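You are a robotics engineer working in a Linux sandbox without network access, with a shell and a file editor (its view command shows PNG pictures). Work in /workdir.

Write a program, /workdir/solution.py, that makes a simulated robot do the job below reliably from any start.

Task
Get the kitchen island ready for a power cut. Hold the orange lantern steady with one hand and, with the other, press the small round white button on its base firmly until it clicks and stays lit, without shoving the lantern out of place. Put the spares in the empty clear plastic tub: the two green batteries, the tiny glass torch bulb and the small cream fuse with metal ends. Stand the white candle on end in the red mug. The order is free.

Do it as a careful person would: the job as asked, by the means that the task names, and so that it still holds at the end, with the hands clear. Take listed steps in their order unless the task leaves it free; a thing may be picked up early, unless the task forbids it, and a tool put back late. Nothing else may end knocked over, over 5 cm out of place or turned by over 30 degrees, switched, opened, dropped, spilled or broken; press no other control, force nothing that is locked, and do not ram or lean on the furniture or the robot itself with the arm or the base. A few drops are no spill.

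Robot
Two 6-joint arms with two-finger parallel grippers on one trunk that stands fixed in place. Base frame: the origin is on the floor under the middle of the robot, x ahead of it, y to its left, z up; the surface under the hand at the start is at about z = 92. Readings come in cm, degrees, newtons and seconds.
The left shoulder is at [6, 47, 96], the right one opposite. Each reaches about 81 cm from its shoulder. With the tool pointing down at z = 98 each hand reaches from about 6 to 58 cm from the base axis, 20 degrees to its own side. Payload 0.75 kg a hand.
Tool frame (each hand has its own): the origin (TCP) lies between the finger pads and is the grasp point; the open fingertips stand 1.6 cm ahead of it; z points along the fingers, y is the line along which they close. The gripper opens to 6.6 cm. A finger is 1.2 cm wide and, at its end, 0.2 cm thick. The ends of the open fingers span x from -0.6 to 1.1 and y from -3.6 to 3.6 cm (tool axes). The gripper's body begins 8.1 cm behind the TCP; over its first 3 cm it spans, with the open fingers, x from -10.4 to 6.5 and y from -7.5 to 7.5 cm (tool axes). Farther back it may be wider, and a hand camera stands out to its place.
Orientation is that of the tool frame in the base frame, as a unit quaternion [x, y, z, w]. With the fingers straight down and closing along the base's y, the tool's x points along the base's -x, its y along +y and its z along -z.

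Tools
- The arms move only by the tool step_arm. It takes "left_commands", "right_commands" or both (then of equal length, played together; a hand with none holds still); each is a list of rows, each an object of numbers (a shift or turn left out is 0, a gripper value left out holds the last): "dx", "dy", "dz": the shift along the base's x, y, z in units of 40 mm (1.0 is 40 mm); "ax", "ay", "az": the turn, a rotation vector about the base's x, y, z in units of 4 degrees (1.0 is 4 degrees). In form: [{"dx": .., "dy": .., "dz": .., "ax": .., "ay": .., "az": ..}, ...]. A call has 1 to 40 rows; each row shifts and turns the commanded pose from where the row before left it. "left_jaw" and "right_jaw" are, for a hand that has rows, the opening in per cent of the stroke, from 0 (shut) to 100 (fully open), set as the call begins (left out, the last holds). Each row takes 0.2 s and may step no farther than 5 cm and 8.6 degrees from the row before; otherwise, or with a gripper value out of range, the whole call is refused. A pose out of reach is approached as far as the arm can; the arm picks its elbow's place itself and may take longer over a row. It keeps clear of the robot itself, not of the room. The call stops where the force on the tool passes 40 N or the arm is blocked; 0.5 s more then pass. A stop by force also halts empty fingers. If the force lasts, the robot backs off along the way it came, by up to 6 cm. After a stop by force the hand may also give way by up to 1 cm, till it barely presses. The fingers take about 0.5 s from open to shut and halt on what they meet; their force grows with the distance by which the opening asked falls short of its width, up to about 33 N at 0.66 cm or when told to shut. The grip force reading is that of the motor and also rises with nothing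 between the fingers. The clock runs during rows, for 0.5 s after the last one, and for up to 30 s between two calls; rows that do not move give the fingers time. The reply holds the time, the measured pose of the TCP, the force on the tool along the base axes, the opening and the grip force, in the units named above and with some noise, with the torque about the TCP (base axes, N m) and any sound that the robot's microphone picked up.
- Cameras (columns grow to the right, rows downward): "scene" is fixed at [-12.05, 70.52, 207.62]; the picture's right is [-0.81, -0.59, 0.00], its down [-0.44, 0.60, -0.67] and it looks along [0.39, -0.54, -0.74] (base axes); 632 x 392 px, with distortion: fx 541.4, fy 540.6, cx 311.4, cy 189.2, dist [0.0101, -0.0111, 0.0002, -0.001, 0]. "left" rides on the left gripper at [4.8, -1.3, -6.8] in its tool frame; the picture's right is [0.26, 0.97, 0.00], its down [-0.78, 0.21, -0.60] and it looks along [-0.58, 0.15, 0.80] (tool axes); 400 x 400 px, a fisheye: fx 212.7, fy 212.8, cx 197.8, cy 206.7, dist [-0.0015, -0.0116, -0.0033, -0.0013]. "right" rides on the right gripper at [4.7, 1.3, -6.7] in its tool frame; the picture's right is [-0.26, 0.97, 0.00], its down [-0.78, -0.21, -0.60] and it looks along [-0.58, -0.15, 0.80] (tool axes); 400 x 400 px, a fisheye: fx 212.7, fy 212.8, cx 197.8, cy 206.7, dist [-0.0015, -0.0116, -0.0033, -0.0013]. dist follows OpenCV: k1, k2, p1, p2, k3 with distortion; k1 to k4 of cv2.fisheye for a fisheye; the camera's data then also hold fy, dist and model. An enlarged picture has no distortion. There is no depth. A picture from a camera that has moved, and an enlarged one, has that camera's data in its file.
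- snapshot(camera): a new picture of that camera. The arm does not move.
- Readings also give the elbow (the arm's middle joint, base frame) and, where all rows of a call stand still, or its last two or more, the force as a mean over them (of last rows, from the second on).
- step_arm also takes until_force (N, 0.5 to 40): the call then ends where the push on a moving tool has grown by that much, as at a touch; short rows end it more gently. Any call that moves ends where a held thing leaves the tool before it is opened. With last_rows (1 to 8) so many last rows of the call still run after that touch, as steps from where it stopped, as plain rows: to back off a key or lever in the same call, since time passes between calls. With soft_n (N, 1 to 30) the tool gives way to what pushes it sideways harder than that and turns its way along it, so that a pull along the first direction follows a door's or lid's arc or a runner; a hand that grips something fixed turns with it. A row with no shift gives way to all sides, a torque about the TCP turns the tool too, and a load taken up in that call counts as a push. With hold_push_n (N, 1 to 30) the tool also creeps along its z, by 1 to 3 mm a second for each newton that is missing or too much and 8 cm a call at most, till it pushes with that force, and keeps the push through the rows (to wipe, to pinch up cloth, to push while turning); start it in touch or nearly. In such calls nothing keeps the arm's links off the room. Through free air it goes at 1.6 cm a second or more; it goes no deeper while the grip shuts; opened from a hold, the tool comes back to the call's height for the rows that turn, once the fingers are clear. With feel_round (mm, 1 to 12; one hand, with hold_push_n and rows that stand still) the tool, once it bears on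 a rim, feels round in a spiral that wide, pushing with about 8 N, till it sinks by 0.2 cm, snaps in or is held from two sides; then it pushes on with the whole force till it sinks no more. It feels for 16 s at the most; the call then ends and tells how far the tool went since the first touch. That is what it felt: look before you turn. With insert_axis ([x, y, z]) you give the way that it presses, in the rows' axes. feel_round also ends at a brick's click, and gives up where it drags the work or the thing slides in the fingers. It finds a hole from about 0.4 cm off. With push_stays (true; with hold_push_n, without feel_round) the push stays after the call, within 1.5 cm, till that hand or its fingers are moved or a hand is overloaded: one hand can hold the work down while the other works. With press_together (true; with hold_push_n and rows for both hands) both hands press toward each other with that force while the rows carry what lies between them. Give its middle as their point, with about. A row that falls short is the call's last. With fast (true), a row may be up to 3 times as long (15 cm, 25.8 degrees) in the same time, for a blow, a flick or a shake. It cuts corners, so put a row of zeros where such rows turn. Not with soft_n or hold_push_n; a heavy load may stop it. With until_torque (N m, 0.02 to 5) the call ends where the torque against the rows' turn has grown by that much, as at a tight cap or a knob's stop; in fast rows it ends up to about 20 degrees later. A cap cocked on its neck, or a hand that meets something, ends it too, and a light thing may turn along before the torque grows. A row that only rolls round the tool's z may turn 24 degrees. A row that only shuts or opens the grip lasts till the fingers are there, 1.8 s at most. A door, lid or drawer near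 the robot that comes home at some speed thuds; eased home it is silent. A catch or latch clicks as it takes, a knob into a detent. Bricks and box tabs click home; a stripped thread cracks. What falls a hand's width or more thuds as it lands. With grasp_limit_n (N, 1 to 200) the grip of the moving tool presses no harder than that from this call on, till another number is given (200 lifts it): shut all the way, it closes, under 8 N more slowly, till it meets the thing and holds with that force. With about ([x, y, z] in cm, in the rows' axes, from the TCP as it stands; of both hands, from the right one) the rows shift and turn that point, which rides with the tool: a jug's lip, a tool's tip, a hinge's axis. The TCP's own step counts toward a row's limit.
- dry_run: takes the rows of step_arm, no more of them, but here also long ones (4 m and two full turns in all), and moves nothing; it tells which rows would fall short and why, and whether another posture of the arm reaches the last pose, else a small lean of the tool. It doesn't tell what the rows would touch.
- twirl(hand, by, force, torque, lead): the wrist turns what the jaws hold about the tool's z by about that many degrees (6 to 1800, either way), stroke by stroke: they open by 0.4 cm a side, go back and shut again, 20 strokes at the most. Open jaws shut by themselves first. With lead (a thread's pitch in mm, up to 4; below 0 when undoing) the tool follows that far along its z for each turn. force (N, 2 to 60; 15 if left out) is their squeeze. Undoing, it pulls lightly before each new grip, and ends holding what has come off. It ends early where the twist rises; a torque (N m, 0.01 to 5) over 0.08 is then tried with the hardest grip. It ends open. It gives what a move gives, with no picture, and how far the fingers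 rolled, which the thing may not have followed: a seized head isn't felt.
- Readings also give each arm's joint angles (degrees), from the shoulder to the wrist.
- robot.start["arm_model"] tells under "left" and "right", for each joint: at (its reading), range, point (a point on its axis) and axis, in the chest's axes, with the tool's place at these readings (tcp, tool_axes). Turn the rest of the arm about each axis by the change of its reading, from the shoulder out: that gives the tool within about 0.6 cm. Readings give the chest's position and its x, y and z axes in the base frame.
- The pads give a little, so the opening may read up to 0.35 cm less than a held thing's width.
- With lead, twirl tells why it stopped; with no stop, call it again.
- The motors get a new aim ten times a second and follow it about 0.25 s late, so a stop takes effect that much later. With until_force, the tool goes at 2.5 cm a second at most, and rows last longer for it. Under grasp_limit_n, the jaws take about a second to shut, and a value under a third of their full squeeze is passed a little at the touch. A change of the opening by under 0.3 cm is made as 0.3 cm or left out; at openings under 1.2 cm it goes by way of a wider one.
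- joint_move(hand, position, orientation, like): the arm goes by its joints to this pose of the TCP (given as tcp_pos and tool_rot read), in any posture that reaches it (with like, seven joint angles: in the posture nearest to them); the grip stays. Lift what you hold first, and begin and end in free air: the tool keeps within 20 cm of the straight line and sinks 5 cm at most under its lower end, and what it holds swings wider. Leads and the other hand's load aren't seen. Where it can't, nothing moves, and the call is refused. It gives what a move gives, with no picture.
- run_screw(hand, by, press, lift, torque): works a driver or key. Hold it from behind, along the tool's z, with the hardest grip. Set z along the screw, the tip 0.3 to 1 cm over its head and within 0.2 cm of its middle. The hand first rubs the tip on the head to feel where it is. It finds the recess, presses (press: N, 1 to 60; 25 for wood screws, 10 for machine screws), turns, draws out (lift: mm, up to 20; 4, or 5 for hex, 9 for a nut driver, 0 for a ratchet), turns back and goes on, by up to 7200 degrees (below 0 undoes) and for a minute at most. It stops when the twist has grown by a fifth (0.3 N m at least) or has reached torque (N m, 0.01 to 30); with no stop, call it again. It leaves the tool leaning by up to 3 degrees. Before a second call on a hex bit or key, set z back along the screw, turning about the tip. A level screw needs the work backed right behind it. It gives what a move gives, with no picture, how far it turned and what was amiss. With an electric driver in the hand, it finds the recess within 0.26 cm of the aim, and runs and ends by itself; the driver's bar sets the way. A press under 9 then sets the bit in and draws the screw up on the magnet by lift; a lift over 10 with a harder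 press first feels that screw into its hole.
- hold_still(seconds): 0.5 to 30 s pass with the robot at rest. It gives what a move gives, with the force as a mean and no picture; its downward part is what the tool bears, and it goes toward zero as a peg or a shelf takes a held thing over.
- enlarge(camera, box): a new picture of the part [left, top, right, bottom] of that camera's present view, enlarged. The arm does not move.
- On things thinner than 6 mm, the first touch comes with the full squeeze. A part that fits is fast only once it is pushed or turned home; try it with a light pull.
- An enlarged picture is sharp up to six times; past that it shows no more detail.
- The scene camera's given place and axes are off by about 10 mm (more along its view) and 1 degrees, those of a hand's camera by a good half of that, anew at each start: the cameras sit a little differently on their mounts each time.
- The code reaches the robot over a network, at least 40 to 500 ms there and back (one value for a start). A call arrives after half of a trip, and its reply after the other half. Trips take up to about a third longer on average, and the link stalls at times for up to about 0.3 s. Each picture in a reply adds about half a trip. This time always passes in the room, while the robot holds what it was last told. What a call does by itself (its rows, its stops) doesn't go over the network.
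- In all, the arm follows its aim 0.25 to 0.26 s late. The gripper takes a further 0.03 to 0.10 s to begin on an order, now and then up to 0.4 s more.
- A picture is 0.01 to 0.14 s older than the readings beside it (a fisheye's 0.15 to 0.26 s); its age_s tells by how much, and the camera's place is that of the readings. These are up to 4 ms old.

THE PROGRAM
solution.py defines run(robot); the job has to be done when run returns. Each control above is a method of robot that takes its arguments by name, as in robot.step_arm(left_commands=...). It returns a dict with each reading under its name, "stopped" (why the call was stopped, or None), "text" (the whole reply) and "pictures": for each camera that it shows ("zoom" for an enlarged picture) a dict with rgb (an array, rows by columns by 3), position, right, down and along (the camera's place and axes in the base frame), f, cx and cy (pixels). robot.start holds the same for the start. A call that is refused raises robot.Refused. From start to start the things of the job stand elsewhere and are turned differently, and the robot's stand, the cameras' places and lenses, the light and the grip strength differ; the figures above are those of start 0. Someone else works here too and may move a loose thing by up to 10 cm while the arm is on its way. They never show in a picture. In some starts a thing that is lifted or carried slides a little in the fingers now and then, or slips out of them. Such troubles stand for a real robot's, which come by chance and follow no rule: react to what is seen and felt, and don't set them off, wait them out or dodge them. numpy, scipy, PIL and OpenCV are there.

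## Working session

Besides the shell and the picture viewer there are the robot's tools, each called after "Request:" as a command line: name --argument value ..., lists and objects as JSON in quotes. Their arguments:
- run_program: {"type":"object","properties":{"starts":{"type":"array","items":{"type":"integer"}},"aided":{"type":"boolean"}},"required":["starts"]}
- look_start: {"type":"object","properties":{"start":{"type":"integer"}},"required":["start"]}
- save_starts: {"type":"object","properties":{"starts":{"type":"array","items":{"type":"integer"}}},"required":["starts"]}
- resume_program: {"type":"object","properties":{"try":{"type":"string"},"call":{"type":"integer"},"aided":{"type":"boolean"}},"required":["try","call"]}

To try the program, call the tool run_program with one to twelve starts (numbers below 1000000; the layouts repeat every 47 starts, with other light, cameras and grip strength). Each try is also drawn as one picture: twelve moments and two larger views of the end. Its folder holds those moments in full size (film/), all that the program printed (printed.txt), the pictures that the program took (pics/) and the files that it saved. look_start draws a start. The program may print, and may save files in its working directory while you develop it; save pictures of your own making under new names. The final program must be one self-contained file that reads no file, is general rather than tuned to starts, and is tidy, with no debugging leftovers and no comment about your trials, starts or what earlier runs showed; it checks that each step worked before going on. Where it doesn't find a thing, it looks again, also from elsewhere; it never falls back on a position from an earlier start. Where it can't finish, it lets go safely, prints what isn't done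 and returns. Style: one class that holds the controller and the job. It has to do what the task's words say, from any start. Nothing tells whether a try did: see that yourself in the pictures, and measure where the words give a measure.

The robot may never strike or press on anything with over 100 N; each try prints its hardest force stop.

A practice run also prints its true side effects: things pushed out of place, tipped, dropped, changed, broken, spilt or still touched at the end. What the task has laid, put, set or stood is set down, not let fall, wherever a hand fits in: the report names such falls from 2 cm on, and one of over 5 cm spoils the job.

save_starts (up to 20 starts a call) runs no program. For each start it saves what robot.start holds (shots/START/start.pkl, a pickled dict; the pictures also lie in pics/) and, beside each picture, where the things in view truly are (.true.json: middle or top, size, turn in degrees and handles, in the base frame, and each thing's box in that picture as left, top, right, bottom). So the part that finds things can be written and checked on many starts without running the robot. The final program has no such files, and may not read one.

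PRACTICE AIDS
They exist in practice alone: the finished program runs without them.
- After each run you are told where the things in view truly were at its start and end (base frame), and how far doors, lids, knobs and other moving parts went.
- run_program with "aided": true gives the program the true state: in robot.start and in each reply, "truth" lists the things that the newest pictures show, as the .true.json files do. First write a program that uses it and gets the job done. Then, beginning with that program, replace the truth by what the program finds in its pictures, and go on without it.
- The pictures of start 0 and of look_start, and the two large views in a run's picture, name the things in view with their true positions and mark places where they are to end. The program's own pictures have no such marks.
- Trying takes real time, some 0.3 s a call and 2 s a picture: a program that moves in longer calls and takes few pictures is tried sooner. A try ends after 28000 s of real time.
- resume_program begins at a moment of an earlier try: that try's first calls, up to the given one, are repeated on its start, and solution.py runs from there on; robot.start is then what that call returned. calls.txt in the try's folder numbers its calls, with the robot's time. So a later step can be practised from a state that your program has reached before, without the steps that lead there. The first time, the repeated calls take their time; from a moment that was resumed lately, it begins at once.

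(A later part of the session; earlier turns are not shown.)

```bash
cd /workdir; cat src/70_carry.py src/80_lantern.py src/90_main.py src/99_run.py
```

```text
    # -- picking and placing

    def tub_places(self, kind, tub, count):
        """Random poses for a spare in the tub, what each costs and the way up from it."""
        small = kind in ("fuse", "bulb")
        drop = 0.35 * small + 3.5 * self.random.random(count) ** 4
        facings = about(2, self.random.uniform(0, 360, count)) @ turn(small * self.random.normal(0, 10, (count, 3)))
        centres, radii = thing_spheres(kind)
        lowest = ((centres @ np.swapaxes(facings, 1, 2))[..., 2] - radii).min(1) if small else 0
        origins = on(tub, np.c_[self.random.uniform(-4, 4, (count, 2)), TUB_FLOOR + drop - lowest])
        room = room_for(kind, origins - drop[:, None] * UP, facings, self.standing()[1:])
        costs = (0.8 if small else 3) * drop + 3 * (drop > 1.6) + 4 * np.exp(-np.abs(room) / 0.5)
        return origins, facings, np.where(room > 0.25, costs, np.inf), (TUB_HEIGHT + 2.5 - drop[:, None]) * UP

    def mug_places(self, kind, mug, count):
        """Random poses for the candle on its foot in the mug, what each costs and the way up from it."""
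        facings = about(2, self.random.uniform(0, 360, count)) @ about(1, -90)
        origins = mug.centre + MUG_FLOOR * UP - facings @ SHAPES[kind][0][0]
        return origins, facings, np.zeros(count), np.tile(10.5 * UP, (count, 1))

    def worktop_places(self, kind, taker, count):
        """Random poses on the free worktop, best where an arm can take the thing up easily, with costs and ways up."""
        origins = np.c_[self.edge + self.random.uniform(6, 22, count), self.random.uniform(-45, 45, count), np.full(count, TOP)]
        facings = about(2, self.random.uniform(0, 360, count))
        room = room_for(kind, origins, facings, self.standing() + [lambda p: p[..., 0] - self.edge + 1])
        costs = 6 * np.exp(-np.abs(room) / 3) + np.maximum(length(origins - taker.shoulder) - 45, 0) / 2
        return origins, facings, np.where(room > 2, costs, np.inf), np.tile(7 * UP, (count, 1))

    def rate_grasps(self, arm, thing, solids, strength=0.0, count=4000):
        """The possible ones of some random grasps, in the thing's own frame, with their ways in and their costs."""
        tcp, tool, cost = grasps(thing.kind, self.random, count)
        back, facing = 7 * unit(UP - tool[:, 2, 1, None] * tool[..., 1] - tool[..., 2]), about(2, thing.yaw)
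        way, reach = self.reach_costs(arm, on(thing, tcp), facing @ tool, back @ facing.T, strength)
        cost = self.with_gaps(arm, way, cost + reach, solids, GRIPS[thing.kind][1])
        return among(SimpleNamespace(tcp=tcp, tool=tool, back=back, way=way.swapaxes(0, 1), cost=cost), np.isfinite(cost))

    def plan_place(self, arm, thing, grasp, target, count=20000):
        """The cheapest way to set a thing down with one of some grasps.

        The target is the tub, the mug, or an arm that is to find the thing on the worktop.
        """
        if not len(grasp.cost):
            return None
        grasp = among(grasp, np.arange(count) % len(grasp.cost))
        places = {"tub": self.tub_places, "mug": self.mug_places}.get(getattr(target, "kind", None), self.worktop_places)
        origin, facing, cost, back = places(thing.kind, target, count)
        tcp, tool = origin + np.einsum("nij,nj->ni", facing, grasp.tcp), facing @ grasp.tool
        way, reach = self.reach_costs(arm, tcp, tool, back)
        cost = self.with_gaps(arm, way, grasp.cost + cost + reach + effort(grasp.way[:, -1], way[-1]),
                              self.solids(arm, [thing]), GRIPS[thing.kind][0] + 1)
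        best = cost.argmin()
        return SimpleNamespace(arm=arm, grasp=among(grasp, best), origin=origin[best], facing=facing[best], tcp=tcp[best],
                               tool=tool[best], back=back[best], posture=way[-1, best], cost=cost[best])

    def grip(self, arm, thing, grasp):
        """Closes in on a thing, checking its place on the way, and shuts the fingers on it."""
        width, opening, force = GRIPS[thing.kind]
        if abs(self.width(arm) - opening) > 0.3:
            self.set_jaw(arm, opening)
        self.travel(arm, grasp.way[-1])
        for share, within in ((0.45, 0.4), (0, 0.2)):
            self.confirm(thing, [self.snap(arm)], free_height=thing.kind == "lantern")
            tool = about(2, thing.yaw) @ grasp.tool
            arm.way_out = on(thing, grasp.tcp + grasp.back), tool
            self.glide(arm, on(thing, grasp.tcp + share * grasp.back), tool, within)
        if not -0.5 < self.set_jaw(arm, 0, force) - width < 0.4:
            self.set_jaw(arm, opening)
            raise Setback(f"the grip on the {thing.kind} failed")
        centres, radii = thing_spheres(thing.kind)
        arm.held = SimpleNamespace(thing=thing, grasp=grasp, width=arm.opening,
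                                   spheres=np.c_[(centres - grasp.tcp) @ grasp.tool, radii])
        self.things = self.besides([thing])

    def check_grip(self, arm):
        """It is a setback if the fingers have lost what they held."""
        if arm.held and self.width(arm) < 0.55 * arm.held.width:
            thing, arm.held, arm.burden = arm.held.thing, None, np.zeros(3)
            self.set_jaw(arm, GRIPS[thing.kind][1])
            self.forget(thing, self.pose(arm)[0])
            raise Setback(f"the {thing.kind} has slipped out of the {arm.name} hand")

    def lower(self, arm, tcp, tool, beyond):
        """Lowers a load to a pose, or up to some cm beyond it, until it is felt to rest."""
        self.glide(arm, tcp + 0.9 * UP, tool, within=0.25)
        (here, tool), lag = self.pose(arm), 0
        while lag < 0.3 and here[2] > tcp[2] - beyond + 0.1:
            goal = here - min(0.45, here[2] - tcp[2] + beyond) * UP
            self.drive(arm, self.line(arm, self.joints(arm), goal, tool), pace=0.5)
            here, tool = self.pose(arm)
            lag = max(lag + here[2] - goal[2] - 0.1, 0)
        self.check_grip(arm)

    def release(self, arm, opening):
        """Lets go of the held thing where it is, notes its pose and takes the hand away."""
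        (tcp, tool), thing, grasp = self.pose(arm), arm.held.thing, arm.held.grasp
        facing = tool @ grasp.tool.T
        thing.centre, thing.yaw = at_height(tcp - facing @ grasp.tcp, 0), bearing(facing[:, 0])
        self.set_jaw(arm, opening)
        arm.held = None
        self.things.append(thing)
        self.withdraw(arm)

    def put(self, arm, target):
        """Sets the held thing down at a target, and tells whether there was a way to."""
        thing, grasp = arm.held.thing, among(arm.held.grasp, None)
        grasp.way = self.joints(arm)[None, None]
        place = cheapest([self.plan_place(arm, thing, grasp, target)])
        if place is None:
            return False
        self.travel(arm, place.posture)
        views, tcp = [self.snap(arm)], place.tcp
        if hasattr(target, "kind"):
            before = target.centre
            self.confirm(target, views + [self.overview(target)])
            tcp = tcp + target.centre - before
        self.check_grip(arm)
        self.glide(arm, tcp + place.back, place.tool, within=0.7)
        arm.way_out = tcp + place.back, place.tool
        self.lower(arm, tcp, place.tool, beyond={"candle": 0.9, "battery": 0.2}.get(thing.kind, 0))
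        self.release(arm, STROKE if thing.kind == "candle" else GRIPS[thing.kind][0] + 1)
        return True

    def pick(self, thing, targets):
        """Takes a thing up so that it can be set down at the first possible one of some targets."""
        if thing.kind == "candle":
            self.find_wick(thing)
        options = [self.rate_grasps(arm, thing, self.solids(arm)) for arm in self.arms]
        for target in targets:
            plan = cheapest(self.plan_place(arm, thing, grasp, target) for arm, grasp in zip(self.arms, options))
            if plan:
                self.park(self.other(plan.arm))
                self.grip(plan.arm, thing, plan.grasp)
                self.withdraw(plan.arm)
                self.check_grip(plan.arm)
                return plan.arm
        raise Setback(f"no hand can take the {thing.kind}")

    def deliver(self, kind, container):
        """Brings a thing into a container, by way of the worktop if that needs another grip or the other arm."""
        container = self.obtain(container)
        taker = min(self.arms, key=lambda arm: length(arm.shoulder - container.centre))
        arm = next((arm for arm in self.arms if arm.held), None) or self.pick(self.obtain(kind), [container, taker])
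        thing = arm.held.thing
        if not self.put(arm, container):
            self.put(arm, taker)
            raise Setback(f"the {kind} has to be gripped anew")
        thing.home = True
        if kind == "candle":
            thing.kind, thing.centre = "standing candle", container.centre
        self.check_contents(arm, container)

    def check_contents(self, arm, container):
        """Looks from above where the things in a container have come to rest."""
        view = self.snap(arm)
        for thing in self.things:
            if thing.home and container.kind == "tub" and thing.kind != "standing candle":
                found = self.detect(thing.kind, [view], container.centre, reach=7, without=[thing, container])
                if found:
                    thing.centre, thing.yaw = found.centre, found.yaw

    # -- the lantern

    def plan_press(self, lantern, count=30000):
        """The cheapest way to hold the lantern, at some pose, with one hand and press its button with the other."""
        others = self.standing([self.known("lantern")]) + [MAST]
        body, plans = thing_solids(lantern), []
        for presser in self.arms:
            holder = self.other(presser)
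            tcp, tool, cost = presses(lantern, self.random, count)
            way, reach = self.reach_costs(presser, tcp, tool, 5 * heading(lantern.yaw - 90), strength=6)
            solids = others + [eased(part, on(lantern, BUTTON)) for part in body]
            cost = self.with_gaps(presser, way, cost + reach, solids, 0, most=count // 6)
            best = cost.argmin()
            if np.isfinite(cost[best]):
                presser_solids = [solid for q in way[[0, -1], best] for solid in arm_solids(presser, q)]
                holds = self.rate_grasps(holder, lantern, others + body + presser_solids, strength=3, count=2000)
                if len(holds.cost):
                    plans.append(SimpleNamespace(presser=presser, tool=tool[best], posture=way[-1, best],
                                                 grasp=among(holds, holds.cost.argmin()), cost=cost[best] + holds.cost.min()))
        return cheapest(plans)

    def plan_shift(self, lantern, goal):
        """The cheapest clear way for the lantern to a pose: the poses along it, where it may rest, and its lift."""
        solids = self.standing([lantern]) + [lambda p: p[..., 0] - self.edge + 8]
        shift, swing, plans = goal.centre - lantern.centre, wrap(goal.yaw - lantern.yaw), []
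        for swing in (swing, swing - 360 * np.sign(swing))[:1 + (abs(swing) > 100)]:
            share = np.linspace(0, 1, int(max(length(shift), abs(swing) / 6)) + 2)
            centres, yaws = lantern.centre + share[:, None] * shift, lantern.yaw + share * swing
            rooms = {lift: room_for("lantern", centres + (lift - 1) * UP, about(2, yaws), solids) for lift in (1, 2, 7)}
            needed = min(1.0, rooms[1][0] - 0.2, rooms[1][-1] - 0.2)
            plans += [SimpleNamespace(centres=centres, yaws=yaws, rests=rooms[1] > needed, lift=lift,
                                      cost=abs(swing) / 90 + 0.6 * length(shift) + lift)
                      for lift in (2, 7) if rooms[lift].min() > needed]
        return cheapest(plans)

    def pressing_pose(self, lantern):
        """The pose, as near to its own place as may be, at which the lantern can be held and its button reached."""
        plan = self.plan_press(lantern)
        best, least = lantern, plan.cost - 6 if plan else np.inf
        count = 1500
        shifts = heading(self.random.uniform(0, 360, count)) * np.maximum(self.random.uniform(-4, 22, (count, 1)), 0)
        yaws = self.random.uniform(0, 360, count)
        centres = self.lantern_place.centre + shifts
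        reaches = np.array([length(centres + 10 * heading(yaws - 90) - arm.shoulder) for arm in self.arms])
        holds = np.array([length(centres - arm.shoulder) for arm in self.arms[::-1]])
        room = room_for("lantern", centres, about(2, yaws), self.standing([lantern]))
        likely = (room > 1) & (centres[:, 0] > self.edge + 7) & ((reaches < 76) & (holds < 74)).any(0)
        for i in sorted(np.flatnonzero(likely), key=lambda i: length(shifts[i])):
            if 0.6 * length(shifts[i]) + 5 > least:
                break
            goal = make_thing("lantern", centres[i], yaws[i])
            shift = self.plan_shift(lantern, goal)
            plan = shift and shift.cost + 2.5 < least and self.plan_press(goal, 2400)
            if plan and plan.cost + shift.cost < least:
                best, least = goal, plan.cost + shift.cost
        return best

    def plan_stroke(self, arm, lantern, shift):
        """The grasp with which an arm takes the lantern farthest along its way."""
        grasp = self.rate_grasps(arm, lantern, self.solids(arm), strength=2, count=2500)
        solids, q, going = self.solids(arm, [lantern]), grasp.way[:, 0], np.arange(len(grasp.cost))
        steps = np.zeros(len(going), int)
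        for step, (centre, facing) in enumerate(zip(shift.centres, about(2, shift.yaws))):
            tcp, tool = centre + grasp.tcp[going] @ facing.T, facing @ grasp.tool[going]
            lifted, down, away = (self.solve(arm, tcp + offset, tool, np.sign(q[:, 4]))
                                  for offset in (shift.lift * UP, 0, grasp.back[going] @ facing.T))
            able = (comfort(arm, lifted) > 0) & (lifted[:, 2] - arm.crook > 38) & (np.abs(lifted - q).max(1) < 25)
            able[able] = self.gap(arm, lifted[able], solids, GRIPS["lantern"][1]) > 1.5
            steps[going[able & (np.minimum(comfort(arm, down), comfort(arm, away)) > 0) & shift.rests[step]]] = step
            q, going = lifted[able], going[able]
        if not steps.any():
            return None
        costs = grasp.cost + 20 * (1 - steps / (len(shift.yaws) - 1)) + 3 * (steps < len(shift.yaws) - 1)
        best = costs.argmin()
        return SimpleNamespace(arm=arm, grasp=among(grasp, best), steps=steps[best], cost=costs[best])

    def see_lantern(self):
        """Locates the lantern with the scene camera."""
        lantern = self.obtain("lantern")
        self.confirm(lantern, [self.overview(lantern)])
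        lantern.centre = at_height(lantern.centre, 0)
        return lantern

    def move_lantern(self, goal):
        """Carries the lantern by its handle to a pose, just off the worktop and in as many strokes as it takes."""
        for _ in range(8):
            lantern = self.see_lantern()
            if length(goal.centre - lantern.centre) < 0.8 and abs(wrap(goal.yaw - lantern.yaw)) < 6:
                return
            shift = self.plan_shift(lantern, goal)
            stroke = shift and cheapest(self.plan_stroke(arm, lantern, shift) for arm in self.arms)
            if not stroke:
                raise Setback("there is no way to move the lantern")
            arm, grasp = stroke.arm, stroke.grasp
            self.park(self.other(arm))
            self.grip(arm, lantern, grasp)
            centres = shift.centres[:stroke.steps + 1] + lantern.centre - shift.centres[0] + shift.lift * UP
            facings = about(2, shift.yaws[:stroke.steps + 1] + wrap(lantern.yaw - shift.yaws[0]))
            self.bear(arm, LANTERN_WEIGHT * UP, self.joints(arm))
            self.glide(arm, centres[0] + facings[0] @ grasp.tcp, facings[0] @ grasp.tool)
            self.drive(arm, self.solve(arm, centres + facings @ grasp.tcp, facings @ grasp.tool, np.sign(self.joints(arm)[4])), pace=1.2)
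            self.glide(arm, centres[-1] + facings[-1] @ grasp.tcp + (1.2 - shift.lift) * UP, facings[-1] @ grasp.tool, within=0.25)
            self.check_grip(arm)
            self.set_lantern_down(arm)
            self.park(arm)
        raise Setback("the lantern does not come to its place")

    def set_lantern_down(self, arm):
        """Rests the lantern on the worktop where it is and lets go of it."""
        lantern, grasp = arm.held.thing, arm.held.grasp
        tcp, tool = self.pose(arm)
        if arm.burden[2] > 0:
            self.drive(arm, self.line(arm, self.joints(arm), np.r_[tcp[:2], lantern.centre[2] + grasp.tcp[2]], tool), pace=0.4)
        self.bear(arm, np.zeros(3), self.joints(arm))
        tcp, tool = self.pose(arm)
        arm.way_out = tcp + tool @ grasp.tool.T @ grasp.back, tool
        self.release(arm, GRIPS["lantern"][1])

    def find_button(self, arm, lantern, tool):
        """Brings a shut hand close before the button, locating that from two views on the way."""
        button, views = make_thing("button", lantern.centre, lantern.yaw), []
        inward = heading(lantern.yaw + 90)
        for back in (2.2, 1.5):
            views.append(self.glance(arm))
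            button = settle(button, views, 0.6, self.random, free_height=True)
            if button.score < ENOUGH["button"]:
                raise Setback("the button does not show")
            tcp = on(button, BUTTON) - touch_points(tool, inward)
            arm.way_out = tcp - 5 * inward, tool
            self.glide(arm, tcp - back * inward, tool, within=0.25)
        return tcp, inward

    def push_button(self, arm, tcp, inward):
        """Feeds a fingertip forward until the button clicks, presses it home and eases off again."""
        tool = self.pose(arm)[1]
        for back in (1.0, 0.5):
            self.drive(arm, self.line(arm, self.joints(arm), tcp - back * inward, tool), pace=0.5)
        relaxed, pushed, gained = arm.aim, 0.0, 1.0
        while pushed < 24 and not self.clicked:
            q, (here, facing) = self.joints(arm), self.pose(arm)
            depth = (here - tcp) @ inward
            aside = here - tcp - depth * inward
            if length(aside) > 0.8 or depth > 1.4:
                break
            step = self.solve(arm, here - 0.4 * aside + 0.2 * (gained > 0.06) * inward, facing, np.sign(q[4])) - q
            if gained <= 0.06:
                step, pushed = step + joint_torques(arm, q, 2 * inward) / STIFFNESS, pushed + 2
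            self.clicked = "click" in str(self.shift_aim(arm, arm.aim + step).get("heard"))
            gained = (self.pose(arm)[0] - here) @ inward
        if self.clicked:
            for _ in range(3):
                self.shift_aim(arm, arm.aim + joint_torques(arm, self.joints(arm), 2 * inward) / STIFFNESS)
        self.shift_aim(arm, relaxed)

    def light_lantern(self):
        """Holds the lantern down by its handle and presses its button with the other hand."""
        if self.clicked:
            return
        lantern = self.see_lantern()
        self.lantern_place = self.lantern_place or make_thing("lantern", lantern.centre, lantern.yaw)
        self.move_lantern(self.pressing_pose(lantern))
        lantern = self.known("lantern")
        plan = self.plan_press(lantern)
        if plan is None:
            raise Setback("the hands cannot reach both handle and button")
        presser, holder = plan.presser, self.other(plan.presser)
        self.set_jaw(presser, 0)
        self.grip(holder, lantern, plan.grasp)
        self.things.append(lantern)
        try:
            steady = self.joints(holder)
            self.travel(presser, plan.posture)
            self.snap(presser)
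            self.bear(holder, -12 * UP, steady)
            self.push_button(presser, *self.find_button(presser, lantern, plan.tool))
            self.withdraw(presser)
        finally:
            self.things = self.besides([lantern])
        self.set_lantern_down(holder)
        if not self.clicked:
            raise Setback("the button did not click")

    def restore_lantern(self):
        self.move_lantern(self.lantern_place)

    # -- the job as a whole

    def recover(self):
        """Brings the hands clear of the things and the empty ones to rest, and looks for things that have moved."""
        self.call("hold_still", seconds=1.0)
        for arm in self.arms:
            self.check_grip(arm)
            if arm.held and arm.held.thing.kind == "lantern":
                self.set_lantern_down(arm)
            self.withdraw(arm)
        for arm in self.arms:
            if not arm.held:
                self.park(arm)
        self.review()

    def attempt(self, step, *arguments, tries=8):
        """Carries out a step, afresh after each setback, and tells whether it worked."""
        for _ in range(tries):
            try:
                if self.things:
                    self.recover()
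                step(*arguments)
                return True
            except (Setback, self.robot.Refused) as trouble:
                print(f"Setback: {trouble}.")
        return False

    def run(self):
        self.attempt(self.survey)
        for kind in ("fuse", "bulb", "battery", "battery"):
            self.attempt(self.deliver, kind, "tub")
        self.attempt(self.deliver, "candle", "mug")
        self.attempt(self.light_lantern)
        self.attempt(self.restore_lantern)
        self.attempt(self.recover)


def run(robot):
    PowerCutJob(robot).run()
```

```bash
cd /workdir; cat dev/trace_job.py dev/harness.py dev/calls.py dev/pics.py dev/feas.py dev/truth.py dev/aid.py; ls runs | tail -20
```

```text
"""Development only: a job that logs what it does, beside the truth where there is one."""
import sys,time,pickle; sys.path.insert(0,'/workdir/dev')
import job
from job import *
import harness, aid
def name(x):
    if isinstance(x,SimpleNamespace): return getattr(x,'kind',None) or getattr(x,'name','*')
    return x if isinstance(x,(str,int,float)) else '.'
def brief(t): return f'{t.kind}({t.centre[0]:.1f},{t.centre[1]:.1f},{t.centre[2]-TOP:.1f},{t.yaw:.0f})'
class Traced(PowerCutJob):
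    depth=0; truth=[]; raw=[]
    def say(s,*a): print(f'{len(s.robot.log)-1:4d} {s.robot.t:6.0f}s'+' '*s.depth,*a)
    def call(s,control,**k):
        r=super().call(control,**k)
        if r.get('truth') and r.get('pictures'): s.raw=r['truth']; s.truth=aid.from_truth(r['truth'])
        return r
    def true(s,thing):
        T=[t for t in s.truth if t.kind==thing.kind.split()[-1]]
        if not T: return '-'
        t=min(T,key=lambda t:length(t.centre-thing.centre)); d=thing.centre-t.centre
        return f'err({d[0]:.1f},{d[1]:.1f},{wrap(thing.yaw-t.yaw):.0f}) z{t.z-TOP:.1f} t{t.tilt}'
    def confirm(s,thing,views,**k):
        b=brief(thing)
        try: super().confirm(thing,views,**k)
        finally: s.say('confirm',b,'->',brief(thing),f'{s.score:.2f}','reg' if getattr(views[0],'points',None) is not None else 'UNREG',s.true(thing))
    def take_stock(s,views):
        super().take_stock(views); s.truth=aid.from_truth(s.robot.start.get('truth',[]))
        s.say('stock',len(views),'views; edge',s.edge,'scene',s.scene_error)
        for t in s.things: s.say('  ',brief(t),f'{t.score:.2f}',s.true(t))
        for v in views: v.cues={}
        pickle.dump(dict(views=views,edge=s.edge,things=s.things),open('survey.pkl','wb'))
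    def set_jaw(s,arm,opening,*a):
        w=super().set_jaw(arm,opening,*a); p,R=s.pose(arm); s.say('jaw',arm.name,opening,'->',w,'F',s.reply[arm.name+'_finger_force'],'tip',p+R@TIP-TOP*UP,'z',R[:,2],'q',s.joints(arm).round(0)); return w
    def detect(s,kind,*a,**k):
        t=super().detect(kind,*a,**k)
        if s.depth>2 or s.robot.t>70: s.say('detect',kind,t and (brief(t),round(t.score,2),s.true(t)))
        return t
    def plan_place(s,arm,thing,grasp,target,**k):
        p=super().plan_place(arm,thing,grasp,target,**k)
        s.say('plan',arm.name,len(grasp.cost),'grasps ->',name(target),p and f'{p.cost:.1f} at {p.origin-TOP*UP} z {p.tool[:,2]}'); return p
    def lower(s,arm,tcp,*a,**k):
        super().lower(arm,tcp,*a,**k); s.say('lowered',s.pose(arm)[0]-tcp,'width',s.width(arm))
def wrapped(m):
    f=getattr(Traced,m)
    def g(s,*a,**k):
        s.say(m,*[name(x) for x in a]); s.depth+=1
        try: return f(s,*a,**k)
        finally: s.depth-=1
    setattr(Traced,m,g)
for m in 'deliver pick put grip release find_wick check_contents recover stroke light_lantern restore_lantern press hold'.split():
    if hasattr(Traced,m): wrapped(m)
_settle=job.settle
def settle(*a,**k):
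    t=_settle(*a,**k)
    if sys._getframe(1).f_code.co_name=='confirm': Traced.score=t.score
    return t
job.settle=settle
_w=job.wick_contrast
def wick(*a): c=_w(*a); print('      wick',round(float(c),3)); return c
job.wick_contrast=wick
def after(m,text):
    f=getattr(Traced,m)
    def g(s,*a,**k):
        r=f(s,*a,**k); t=text(s,r,*a)
        if t: s.say(m,t)
        return r
    setattr(Traced,m,g)
def lantern_truth(s):
    if 'truth' not in s.robot.start: return ''
    s.call('snapshot',camera='scene')
    return str([(t['centre'],t.get('yaw'),t.get('tilt')) for t in s.raw if 'wind-up' in t['name']]+[t['now'] for t in s.raw if 'switch' in t['name']])
after('pressing_pose',lambda s,r,L:brief(L)+' -> '+brief(r))
after('plan_press',lambda s,r,L,*a:None if a else r and f'{r.presser.name} {r.cost:.1f} push {heading(L.yaw+90)@r.tool} q {r.posture.round(0)} hold z {r.grasp.tool[:,2]} q {r.grasp.way[0].round(0)}' or 'none')
after('plan_stroke',lambda s,r,arm,L,sh:r and f'{arm.name} {r.steps}/{len(sh.yaws)-1} lift {sh.lift} cost {r.cost:.1f}')
after('find_button',lambda s,r,arm,L,tool:f'{(r[0]+touch_points(tool,r[1])-on(L,BUTTON))@about(2,L.yaw)} '+lantern_truth(s))
after('set_lantern_down',lambda s,r,arm:lantern_truth(s))
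after('bear',lambda s,r,arm,f,q:f'{f} moved {s.pose(arm)[0]-s.pose(arm,q)[0]} F {s.force(arm)} '+lantern_truth(s))
_pb=Traced.push_button
def push_button(s,arm,tcp,inward):
    R=about(2,bearing(inward)-90)
    def shift_aim(a,aim):
        r=PowerCutJob.shift_aim(s,a,aim); s.say('  push',(s.pose(a)[0]-tcp)@R,'F',(s.force(a)@R).round(0),'heard',r.get('heard'),lantern_truth(s) if s.clicked or r.get('heard') else ''); return r
    s.shift_aim=shift_aim
    try: _pb(s,arm,tcp,inward)
    finally: del s.shift_aim
Traced.push_button=push_button
_sl=Traced.set_lantern_down
def set_lantern_down(s,arm): s.say('before set down',lantern_truth(s),s.width(arm)); _sl(s,arm)
Traced.set_lantern_down=set_lantern_down
"""Development only: records every call, and replays records."""
import pickle, sys, time, traceback, contextlib, numpy as np
np.set_printoptions(suppress=True,linewidth=200,precision=2)
class Recorder:
    def __init__(s,robot): s._r=robot; s.start=robot.start; s.Refused=robot.Refused; s.log=[('start',{},robot.start)]; s.t=0
    def __getattr__(s,name):
        if name[0]=='_': raise AttributeError(name)
        def call(**k):
            try: r=getattr(s._r,name)(**k)
            except s.Refused as e: s.log.append((name,k,{'refused':str(e)})); print('   REFUSED',name,e); raise
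            s.log.append((name,k,r)); s.t=r.get('time',s.t)
            if r.get('stopped'): print('   STOPPED',len(s.log)-1,r['stopped'])
            for a in r:
                if 'sound' in a or 'hear' in a: print('   SOUND',len(s.log)-1,a,r[a])
            return r
        return call
class End(BaseException): pass
class Replay:
    class Refused(Exception): pass
    def __init__(s,run,stop=None): s.log=pickle.load(open(run+'/log.pkl','rb')); s.start=s.log[0][2]; s.n=0; s.stop=stop or len(s.log)
    def __getattr__(s,name):
        if name[0]=='_': raise AttributeError(name)
        def call(**k):
            s.n+=1
            if s.n>=min(s.stop,len(s.log)): raise End('end')
            n,kk,r=s.log[s.n]
            if n!=name: raise End(f'diverged at {s.n}: {name} vs {n}')
            if 'refused' in r: raise s.Refused(r['refused'])
            return r
        return call
def main(robot,body):
    rec=Recorder(robot); t0=time.time()
    with open('log.txt','w',buffering=1) as f, contextlib.redirect_stdout(f):
        try: body(rec)
        except Exception: traceback.print_exc(file=f); err=traceback.format_exc()[-300:]
        else: err=''
        print('real time',round(time.time()-t0),'cpu',round(time.process_time()))
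    pickle.dump(rec.log,open('log.pkl','wb'))
    if err: print(err)
import sys,pickle,numpy as np
np.set_printoptions(suppress=True,linewidth=200,precision=2)
log=pickle.load(open(sys.argv[1]+'/log.pkl','rb')); a=sys.argv[2]
for i in range(int(sys.argv[3]),int(sys.argv[4])):
    m,k,r=log[i]; rows=k.get(a+'_commands',[])
    d=4*np.array([[x.get(c,0) for c in('dx','dy','dz')] for x in rows]).sum(0) if rows else ''
    print(i,m[:5],len(rows),d,'->',np.array(r.get(a+'_tcp_pos',[])),np.array(r.get(a+'_ft_force',[])).round(0),r.get(a+'_width'),r.get('stopped') or '',r.get('heard') or '')
import sys,pickle,numpy as np,cv2
from PIL import Image
ims=[]; log=None
for a in sys.argv[1:]:
    if not a.isdigit(): log=pickle.load(open(a+'/log.pkl','rb')); continue
    i=int(a)
    while not(log[i][0] in('snapshot','enlarge')): i-=1
    p=list(log[i][2]['pictures'].values())[0]['rgb']; s=400/max(p.shape[:2]); p=cv2.resize(p,None,fx=s,fy=s,interpolation=cv2.INTER_AREA)
    q=np.zeros((400,400,3),np.uint8); q[:p.shape[0],:p.shape[1]]=p[:400,:400]; ims.append(cv2.putText(q,str(i),(2,16),0,0.6,(0,255,0),2))
c=min(4,len(ims))
while len(ims)%c: ims.append(np.zeros((400,400,3),np.uint8))
Image.fromarray(np.vstack([np.hstack(ims[i:i+c]) for i in range(0,len(ims),c)])).save('/tmp/a.png')
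import sys,pickle,time; sys.path.insert(0,'/workdir/dev')
from job import *
import truth,aid
np.set_printoptions(precision=1,suppress=True,linewidth=200)
class F(PowerCutJob):
    def joints(s,arm): return s.rest[arm.name]
def make(s):
    j=F(SimpleNamespace(start=pickle.load(open(f'/workdir/shots/{s}/start.pkl','rb')))); j.rest={a.name:j.rest_posture(a) for a in j.arms}
    T=truth.things(s); j.things=aid.from_truth(T)
    dr=[t for t in T if 'drawer' in t['name'] and t.get('handles')]; gl=[t for t in T if t['name']=='juice glass']
    j.edge=pickle.load(open('/workdir/dev/edges.pkl','rb'))[s]
    return j
if __name__=='__main__':
  for s in map(int,sys.argv[1:]):
    j=make(s); t0=time.time()
    j.things=[t for t in j.things if t.kind in('lantern','tub','mug')]
    m=j.known('mug'); j.things.append(make_thing('standing candle',m.centre))
    L=j.known('lantern'); j.lantern_place=make_thing('lantern',L.centre,L.yaw)
    g=j.pressing_pose(L); t1=time.time()-t0; p=j.plan_press(g); out=''
    if g is not L:
        for n in range(8):
            if length(g.centre-L.centre)<0.1 and abs(wrap(g.yaw-L.yaw))<1: break
            sh=j.plan_shift(L,g); st=sh and cheapest(j.plan_stroke(a,L,sh) for a in j.arms)
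            if not st: out+=' STUCK'; break
            out+=f' [{st.arm.name[0]} {st.steps}/{len(sh.yaws)-1} lift{sh.lift} {st.grasp.cost:.1f}]'; L.centre,L.yaw=sh.centres[st.steps],sh.yaws[st.steps]
    P=j.lantern_place
    print(f'{s:2d} e{j.edge:.0f} {t1:.0f}s L{P.centre[:2]}{P.yaw:.0f} shift {length(g.centre-P.centre):.1f} turn {wrap(g.yaw-P.yaw):.0f}',p and f'{p.presser.name} {p.cost:.1f} bend {p.posture[2]:.0f}/{p.grasp.way[0,2]:.0f}',out,flush=True)
import json,os
def things(s):
    T=[]
    for c in ('scene','left','right'):
        f=f'/workdir/shots/{s}/pics/000_{c}.true.json'
        if not os.path.exists(f): continue
        for t in json.load(open(f))['things']:
            if not any(u['name']==t['name'] and u['centre']==t['centre'] for u in T): T.append(t)
    return T
from job import *
KINDS={'wind-up lantern':'lantern','torch battery':'battery','food tub':'tub','torch bulb':'bulb','cartridge fuse':'fuse','household candle':'candle','red mug':'mug'}
def from_truth(T):
    out=[]
    for t in T:
        k=KINDS.get(t['name'])
        if not k: continue
        c=np.array(t['centre'],float); yaw=t['yaw']
        if k=='mug': c=c-heading(yaw)*1.95
        if k in('bulb','fuse','candle'): yaw+=90
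        if k=='candle' and t.get('tilt',0)>90: yaw+=180
        if k=='bulb': yaw+=180
        th=make_thing(k,at_height(c,0),wrap(yaw)); th.z=c[2]; th.tilt=t.get('tilt'); out.append(th)
    return out
007_start25
008_start0
008_start2
009_start1
009_start10
009_start25
010_start1
011_start15
011_start20
011_start28
012_start18
012_start5
013_start0
013_start11
014_start0
014_start4
015_start1
015_start14
015_start33
015_start4
```

```bash
cd /workdir; cat runs/015_start14/log.txt | cut -c1-220 | tail -90
```

```text
  95    177s  pressing_pose lantern(45.3,-22.1,0.0,-154) -> lantern(43.6,-23.9,0.0,232)
  96    177s  confirm lantern(45.3,-22.1,0.0,-154) -> lantern(45.3,-22.2,0.0,-154) 0.66 UNREG err(-0.0,0.5,2) z13.4 t0
  96    177s  plan_stroke right 5/5 lift 2 cost 0.8
  96    177s  grip right lantern *
  98    183s   confirm lantern(45.3,-22.2,0.0,-154) -> lantern(45.0,-22.8,-0.3,-156) 0.37 UNREG err(-0.3,-0.1,-0) z13.4 t0
 100    186s   confirm lantern(45.0,-22.8,-0.3,-156) -> lantern(45.3,-22.9,-0.3,-158) 0.33 UNREG err(-0.0,-0.2,-2) z13.4 t0
 104    192s   jaw right 0 -> 0.97 F 33.0 tip [ 46.35 -22.48  25.28] z [ 0.82  0.32 -0.47] q [ 38. -14. 102. -27.  33.  31.]
 106    193s  bear [0.  0.  5.8] moved [ 0.06 -0.06  0.11] F [ -0.1  -0.8 -14.9] [([45.7, -22.7, 105.5], -158.0, 1), -0.0]
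 112    204s  before set down [([44.2, -23.8, 106.5], -132.0, 4), -0.0] 0.95
 115    208s  bear [0. 0. 0.] moved [-0.01  0.01 -0.01] F [11.3  3.4 11.6] [([44.1, -23.9, 105.8], -132.0, 4), -0.0]
 115    208s  release right 3.8
 116    210s   jaw right 3.8 -> 3.76 F 0.1 tip [ 44.12 -23.87  25.82] z [ 0.6   0.66 -0.45] q [ 20. -17. 105.  41.  40. -48.]
 119    214s  set_lantern_down [([45.3, -22.7, 105.4], -131.0, 0), -0.0]
 121    217s  confirm lantern(43.7,-24.4,0.0,-132) -> lantern(43.7,-24.4,0.0,-132) 0.58 UNREG err(-1.6,-1.7,-1) z13.4 t0
 121    217s  plan_press left 3.8 push [0.39 0.23 0.89] q [-71.  38.  73.  74.  18.  46.] hold z [-0.88 -0.01 -0.48] q [ 19. -16. 104.  40.  41. 134.]
 122    221s  jaw left 0 -> 0.0 F 25.7 tip [26.35 41.71 27.21] z [ 0.35 -0.08 -0.93] q [-14. -35.  94.  -1. 100.   1.]
 122    221s  grip right lantern *
 124    226s   confirm lantern(43.7,-24.4,0.0,-132) -> lantern(45.4,-22.9,-0.3,-132) 0.45 UNREG err(0.1,-0.2,-1) z13.4 t0
 127    230s   confirm lantern(45.4,-22.9,-0.3,-132) -> lantern(45.5,-22.8,-0.3,-133) 0.44 UNREG err(0.2,-0.1,-2) z13.4 t0
 129    234s   jaw right 0 -> 0.95 F 33.3 tip [ 46.26 -21.85  25.14] z [ 0.58  0.66 -0.48] q [ 22. -12. 101.  39.  39. 136.]
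 133    243s  bear [ -0.  -0. -12.] moved [-0.06 -0.05 -0.02] F [-1.1 -1.1 16.3] [([45.3, -22.7, 105.4], -131.0, 0), -0.0]
Setback: the button does not show.
 134    243s recover
 136    245s  before set down [([45.3, -22.7, 105.4], -131.0, 0), -0.0] 0.95
 138    247s  bear [0. 0. 0.] moved [-0.03  0.03  0.02] F [ 2.8 -0.9 -5.5] [([45.3, -22.7, 105.4], -131.0, 0), -0.0]
 138    247s  release right 3.8
 139    249s   jaw right 3.8 -> 3.76 F 0.2 tip [ 46.15 -21.79  25.29] z [ 0.57  0.67 -0.47] q [ 21. -12. 101.  41.  40. 135.]
 142    252s  set_lantern_down [([45.3, -22.7, 105.4], -131.0, 0), -0.0]
 145    265s restore_lantern
 146    265s  confirm lantern(45.2,-22.6,0.0,-132) -> lantern(45.3,-22.2,0.0,-130) 0.57 UNREG err(0.0,0.5,1) z13.4 t0
 146    265s  plan_stroke right 14/14 lift 2 cost 0.8
 146    265s  grip right lantern *
 148    270s   confirm lantern(45.3,-22.2,0.0,-130) -> lantern(45.2,-22.9,-0.3,-133) 0.39 UNREG err(-0.1,-0.2,-2) z13.4 t0
 150    272s   confirm lantern(45.2,-22.9,-0.3,-133) -> lantern(45.3,-22.9,-0.4,-133) 0.39 UNREG err(0.0,-0.2,-2) z13.4 t0
 152    276s   jaw right 0 -> 0.95 F 32.8 tip [ 46.1  -22.03  25.  ] z [ 0.58  0.61 -0.54] q [ 24. -11.  97.  28.  43. -36.]
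 154    278s  bear [0.  0.  5.8] moved [0.07 0.05 0.07] F [ -3.1  -1.4 -17. ] [([45.5, -22.5, 105.5], -132.0, 1), -0.0]
 160    290s  before set down [([59.2, -27.0, 106.7], 175.0, 5), -0.0] 0.95
 163    293s  bear [0. 0. 0.] moved [ 0.02 -0.09  0.02] F [12.5  9.1  9.7] [([59.2, -27.2, 105.8], 175.0, 4), -0.0]
 163    293s  release right 3.8
 164    296s   jaw right 3.8 -> 3.76 F 0.1 tip [ 59.31 -27.5   25.24] z [ 0.83 -0.11 -0.54] q [ 32.  12.  68. -39.  56.  47.]
 167    299s  set_lantern_down [([60.5, -27.1, 105.4], 175.0, 0), -0.0]
 169    303s  confirm lantern(58.4,-27.3,0.0,174) -> lantern(60.5,-26.9,0.0,175) 0.60 UNREG err(0.0,0.2,0) z13.4 t0
 169    303s  plan_stroke right 3/3 lift 2 cost 0.9
 169    303s  grip right lantern *
 171    307s   confirm lantern(60.5,-26.9,0.0,175) -> lantern(60.3,-27.1,-0.3,174) 0.34 UNREG err(-0.2,-0.0,-1) z13.4 t0
 173    310s   confirm lantern(60.3,-27.1,-0.3,174) -> lantern(60.3,-27.1,-0.3,174) 0.29 UNREG err(-0.2,-0.0,-1) z13.4 t0
 175    313s   jaw right 0 -> 0.95 F 33.1 tip [ 61.59 -27.3   25.27] z [ 0.94 -0.1  -0.34] q [ 32.  11.  78. -58.  42.  65.]
 177    315s  bear [0.  0.  5.8] moved [0.04 0.02 0.02] F [  2.1   3.8 -13.2] [([60.6, -27.1, 105.4], 175.0, 0), -0.0]
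   STOPPED 180 stopped in row 5 (right hand): the force on the tool passed its limit at 40 N (the readings are from after the stop); the commanded pose is now the measured one
Setback: the right arm was stopped: stopped in row 5 (right hand): the force on the tool passed its limit at 40 N (the readings are from after the stop); the commanded pose is now the measured one.
 180    320s recover
 182    321s  before set down [([60.4, -26.8, 105.7], 175.0, 3), -0.0] 0.95
 185    324s  bear [0. 0. 0.] moved [ 0.59 -0.26 -0.15] F [-3.6 -5.  11.6] [([60.7, -27.0, 105.6], 174.0, 2), -0.0]
 185    324s  release right 3.8
 186    326s   jaw right 3.8 -> 3.76 F 0.0 tip [ 61.75 -26.38  22.55] z [ 0.91 -0.11 -0.41] q [ 32.  14.  76. -55.  45.  61.]
 190    331s  set_lantern_down [([61.3, -27.1, 105.4], 175.0, 0), -0.0]
 192    335s restore_lantern
 193    335s  confirm lantern(59.7,-27.9,0.0,174) -> lantern(61.3,-26.9,0.0,174) 0.61 UNREG err(-0.0,0.2,-1) z13.4 t0
 193    335s  plan_stroke right 4/4 lift 2 cost 0.9
 193    335s  grip right lantern *
 195    340s   confirm lantern(61.3,-26.9,0.0,174) -> lantern(61.1,-27.1,-0.3,172) 0.34 UNREG err(-0.2,0.0,-3) z13.4 t0
 197    342s   confirm lantern(61.1,-27.1,-0.3,172) -> lantern(61.1,-27.1,-0.3,172) 0.21 UNREG err(-0.2,0.0,-3) z13.4 t0
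 199    346s   jaw right 0 -> 0.97 F 32.2 tip [ 62.22 -27.24  25.43] z [ 0.95 -0.13 -0.27] q [ 32.  12.  79. -67.  42.  74.]
 201    348s  bear [0.  0.  5.8] moved [ 0.09 -0.05  0.24] F [ -8.5  -4.6 -18.6] [([61.8, -27.1, 105.7], 172.0, 2), -0.0]
   STOPPED 204 stopped in row 5 (right hand): the force on the tool passed its limit at 40 N (the readings are from after the stop); the commanded pose is now the measured one
Setback: the right arm was stopped: stopped in row 5 (right hand): the force on the tool passed its limit at 40 N (the readings are from after the stop); the commanded pose is now the measured one.
 204    352s recover
 206    354s  before set down [([61.4, -27.0, 105.6], 172.0, 2), -0.0] 0.95
 209    356s  bear [0. 0. 0.] moved [ 0.62 -0.26 -0.14] F [ -7.6 -10.4   8.9] [([61.7, -27.1, 105.5], 172.0, 1), -0.0]
 209    356s  release right 3.8
 210    358s   jaw right 3.8 -> 3.76 F 0.1 tip [ 62.8  -26.48  22.65] z [ 0.93 -0.14 -0.34] q [ 33.  15.  76. -63.  44.  69.]
 214    363s  set_lantern_down [([61.9, -27.1, 105.4], 173.0, 0), -0.0]
 216    367s restore_lantern
 217    367s  confirm lantern(60.7,-27.9,0.0,172) -> lantern(61.9,-26.9,0.0,173) 0.65 UNREG err(0.0,0.2,0) z13.4 t0
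 217    367s  plan_stroke right 4/4 lift 2 cost 0.9
 217    367s  grip right lantern *
 219    372s   confirm lantern(61.9,-26.9,0.0,173) -> lantern(62.4,-27.2,-0.6,171) 0.34 UNREG err(0.5,-0.1,-2) z13.4 t0
 222    375s   confirm lantern(62.4,-27.2,-0.6,171) -> lantern(62.4,-27.2,-0.6,171) 0.24 UNREG err(0.5,-0.1,-2) z13.4 t0
 227    382s   jaw right 0 -> 0.95 F 32.7 tip [ 63.65 -27.52  25.28] z [ 0.96 -0.14 -0.26] q [ 31.  15.  76. -68.  42.  75.]
 229    384s  bear [0.  0.  5.8] moved [0.01 0.05 0.06] F [ -5.7  -2.5 -17.5] [([62.0, -27.2, 105.5], 172.0, 1), -0.0]
   STOPPED 232 stopped in row 4 (right hand): the force on the tool passed its limit at 40 N (the readings are from after the stop); the commanded pose is now the measured one
Setback: the right arm was stopped: stopped in row 4 (right hand): the force on the tool passed its limit at 40 N (the readings are from after the stop); the commanded pose is now the measured one.
 232    388s recover
 234    390s  before set down [([62.5, -27.3, 105.9], 172.0, 5), -0.0] 0.95
 237    393s  bear [0. 0. 0.] moved [ 0.52 -0.13 -0.12] F [-8.4 -8.7 12.8] [([62.9, -27.4, 105.8], 172.0, 4), -0.0]
 237    393s  release right 3.8
 238    395s   jaw right 3.8 -> 3.76 F 0.2 tip [ 64.27 -26.98  22.21] z [ 0.93 -0.15 -0.33] q [ 31.  18.  75. -65.  43.  71.]
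 242    400s  set_lantern_down [([64.3, -27.6, 105.4], 172.0, 0), -0.0]
 244    404s recover
real time 910 cpu 51
```

```bash
cd /workdir; python3 dev/calls.py runs/015_start14 right 145 210; cat /tmp/fr.py
```

```text
145 snaps 0  -> [] [] None  
146 enlar 0  -> [] [] None  
147 step_ 12 [16.89 22.32  5.33] -> [ 42.62 -24.84 124.87] [-10.  -5. -11.] 3.76  
148 snaps 0  -> [] [] None  
149 step_ 5 [ 1.33  0.65 -4.41] -> [ 44.08 -24.22 121.12] [ 2. -0.  8.] 3.76  
150 snaps 0  -> [] [] None  
151 step_ 5 [ 1.03  1.21 -2.72] -> [ 45.09 -22.96 118.41] [ 2. -1.  8.] 3.76  
152 step_ 3 [0. 0. 0.] -> [ 45.14 -22.96 118.29] [ 4. -0. 10.] 0.95  
153 step_ 5 [-0.56 -0.32  3.28] -> [ 45.21 -22.91 118.36] [ -3.  -1. -17.] 0.95  
154 snaps 0  -> [] [] None  
155 step_ 4 [ 0.47 -0.08  0.73] -> [ 45.18 -23.17 119.87] [-17.  -6. -26.] 0.95  
156 step_ 2 [-0.14  0.23  0.5 ] -> [ 45.25 -23.06 120.38] [-15.  -8. -26.] 0.95  
157 step_ 31 [12.49 -4.35  0.29] -> [ 57.71 -26.92 120.19] [-23. -15. -26.] 0.95  
158 step_ 2 [-0.57 -0.77  0.45] -> [ 57.92 -27.3  119.32] [18. 12.  1.] 0.95  
159 step_ 2 [-0.02 -0.1   0.99] -> [ 57.89 -27.12 119.42] [ -4.  -2. -22.] 0.95  
160 snaps 0  -> [] [] None  
161 step_ 5 [ 0.05 -0.04 -1.78] -> [ 58.   -27.33 118.57] [24. 15.  4.] 0.95  
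162 step_ 5 [ 0.88  0.59 -3.61] -> [ 58.02 -27.42 118.59] [12.  9. 10.] 0.95  
163 snaps 0  -> [] [] None  
164 step_ 3 [0. 0. 0.] -> [ 58.   -27.45 118.56] [1. 1. 2.] 3.76  
165 step_ 5 [-2.42 -0.02  5.54] -> [ 56.2  -27.27 122.21] [-0. -3. -9.] 3.76  
166 step_ 4 [-1.6   0.26  2.4 ] -> [ 54.71 -26.89 124.76] [ -1.  -2. -10.] 3.76  
167 snaps 0  -> [] [] None  
168 step_ 15 [-27.94 -19.62  -6.5 ] -> [ 26.06 -47.08 120.71] [ 7.  2. 10.] 3.76  
169 enlar 0  -> [] [] None  
170 step_ 16 [30.54 20.44  4.4 ] -> [ 56.3  -26.73 124.22] [-14. -10.  -9.] 3.76  
171 snaps 0  -> [] [] None  
172 step_ 5 [ 1.98 -0.49 -4.02] -> [ 58.27 -26.95 120.96] [2. 3. 8.] 3.76  
173 snaps 0  -> [] [] None  
174 step_ 5 [ 1.77 -0.27 -2.52] -> [ 60.06 -27.23 118.37] [2. 3. 7.] 3.76  
175 step_ 3 [0. 0. 0.] -> [ 60.07 -27.28 118.3 ] [-1.  2.  7.] 0.95  
176 step_ 5 [-0.99 -0.6   4.37] -> [ 60.11 -27.26 118.32] [  2.   4. -13.] 0.95  
177 snaps 0  -> [] [] None  
178 step_ 4 [0.48 0.56 0.19] -> [ 60.01 -27.16 119.9 ] [-20. -15. -24.] 0.95  
179 step_ 2 [-0.78 -0.6   2.44] -> [ 60.08 -27.27 120.43] [ -3.  -2. -17.] 0.95  
180 step_ 5 [-2.44  0.6  -1.02] -> [ 59.19 -26.74 118.66] [-14.  -9. -10.] 0.95 stopped in row 5 (right hand): the force on the tool passed its limit at 40 N (the readings are from after the stop); the commanded pose is now the measured one 
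181 hold_ 0  -> [ 59.23 -26.79 118.65] [-7. -4. -2.] 0.95  
182 snaps 0  -> [] [] None  
183 step_ 2 [ 0.01  0.01 -0.21] -> [ 59.32 -26.79 118.63] [1. 0. 3.] 0.95  
184 step_ 5 [ 0.98  0.54 -3.67] -> [ 59.91 -27.05 118.48] [-4. -5. 12.] 0.95  
185 snaps 0  -> [] [] None  
186 step_ 3 [0. 0. 0.] -> [ 60.31 -26.33 115.68] [-0. -1.  2.] 3.76  
187 step_ 5 [-2.32 -0.46  6.04] -> [ 58.6  -26.29 119.18] [ 0. -1. -9.] 3.76  
188 step_ 5 [-1.82 -0.22  3.25] -> [ 56.79 -26.39 122.64] [ -1.  -2. -10.] 3.76  
189 step_ 3 [-0.83 -0.14  1.55] -> [ 56.03 -26.56 124.21] [ 1. -2. -9.] 3.76  
190 snaps 0  -> [] [] None  
191 step_ 16 [-29.31 -19.95  -6.01] -> [ 26.3  -46.98 120.62] [ 7.  2. 10.] 3.76  
192 snaps 0  -> [] [] None  
193 enlar 0  -> [] [] None  
194 step_ 16 [30.83 20.49  4.33] -> [ 56.81 -26.63 124.17] [-13. -10.  -9.] 3.76  
195 snaps 0  -> [] [] None  
196 step_ 5 [ 2.12 -0.49 -3.99] -> [ 58.81 -26.87 120.94] [1. 3. 8.] 3.76  
197 snaps 0  -> [] [] None  
198 step_ 5 [ 1.94 -0.29 -2.46] -> [ 60.64 -27.17 118.4 ] [0. 2. 7.] 3.76  
199 step_ 3 [0. 0. 0.] -> [ 60.66 -27.18 118.36] [-2. -1.  4.] 0.97  
200 step_ 5 [-1.02 -0.62  4.42] -> [ 60.75 -27.23 118.6 ] [ -8.  -5. -19.] 0.95  
201 snaps 0  -> [] [] None  
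202 step_ 3 [ 0.58  0.6  -0.08] -> [ 60.86 -27.12 119.67] [-17. -11. -19.] 0.95  
203 step_ 2 [-0.93 -0.57  2.7 ] -> [ 60.89 -27.05 120.14] [ -4.  -4. -22.] 0.95  
204 step_ 6 [-3.24  0.35 -0.75] -> [ 60.28 -26.88 118.63] [-14. -10.  -9.] 0.95 stopped in row 5 (right hand): the force on the tool passed its limit at 40 N (the readings are from after the stop); the commanded pose is now the measured one 
205 hold_ 0  -> [ 60.3  -26.92 118.62] [-11.  -7.  -6.] 0.95  
206 snaps 0  -> [] [] None  
207 step_ 2 [ 0.01  0.   -0.14] -> [ 60.33 -26.92 118.61] [-5. -4. -2.] 0.95  
208 step_ 5 [ 1.02  0.56 -3.73] -> [ 60.95 -27.18 118.47] [ -8. -10.   9.] 0.95  
209 snaps 0  -> [] [] None  
import sys,pickle; sys.path.insert(0,'/workdir/dev')
from job import *
np.set_printoptions(precision=2,suppress=True,linewidth=200)
def torques(arm,q,F,T):
    elbow,wrist,tcp,fore,tool=chain(arm,q); ac=about(2,q[0])[:,1]
    ax=np.array([UP,ac,ac,fore[:,2],fore[:,1],tool[:,2]]); lev=tcp-np.array([arm.shoulder,arm.shoulder,elbow,wrist,wrist,wrist])
    return np.cross(ax,lev)@F/100+ax@T
def show(run,name,a,b):
    log=pickle.load(open(run+'/log.pkl','rb')); arm=make_arm(name,log[0][2]); print(run,arm.links,arm.crook)
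    for i in range(a,b):
        m,k,r=log[i]
        if name+'_tcp_pos' not in r: continue
        q=np.array(r[name+'_joint angles'])[arm.joints]*arm.sense; R=Rotation.from_quat(r[name+'_tool_rot']).as_matrix()
        print(i,len(k.get(name+'_commands',[])),'z',r[name+'_tcp_pos'][2],'up in tool',np.degrees(np.arcsin(R[2])).round(1),'q',q,'tau',-torques(arm,q,np.array(r[name+'_ft_force']),np.array(r[name+'_ft_torque'])),'|F|',length(np.array(r[name+'_ft_force'])).round())
if __name__=='__main__':
    show('runs/015_start14','right',54,67); show('runs/015_start14','right',103,117); show('runs/015_start4','right',40,49); show('runs/015_start4','right',139,152)
```

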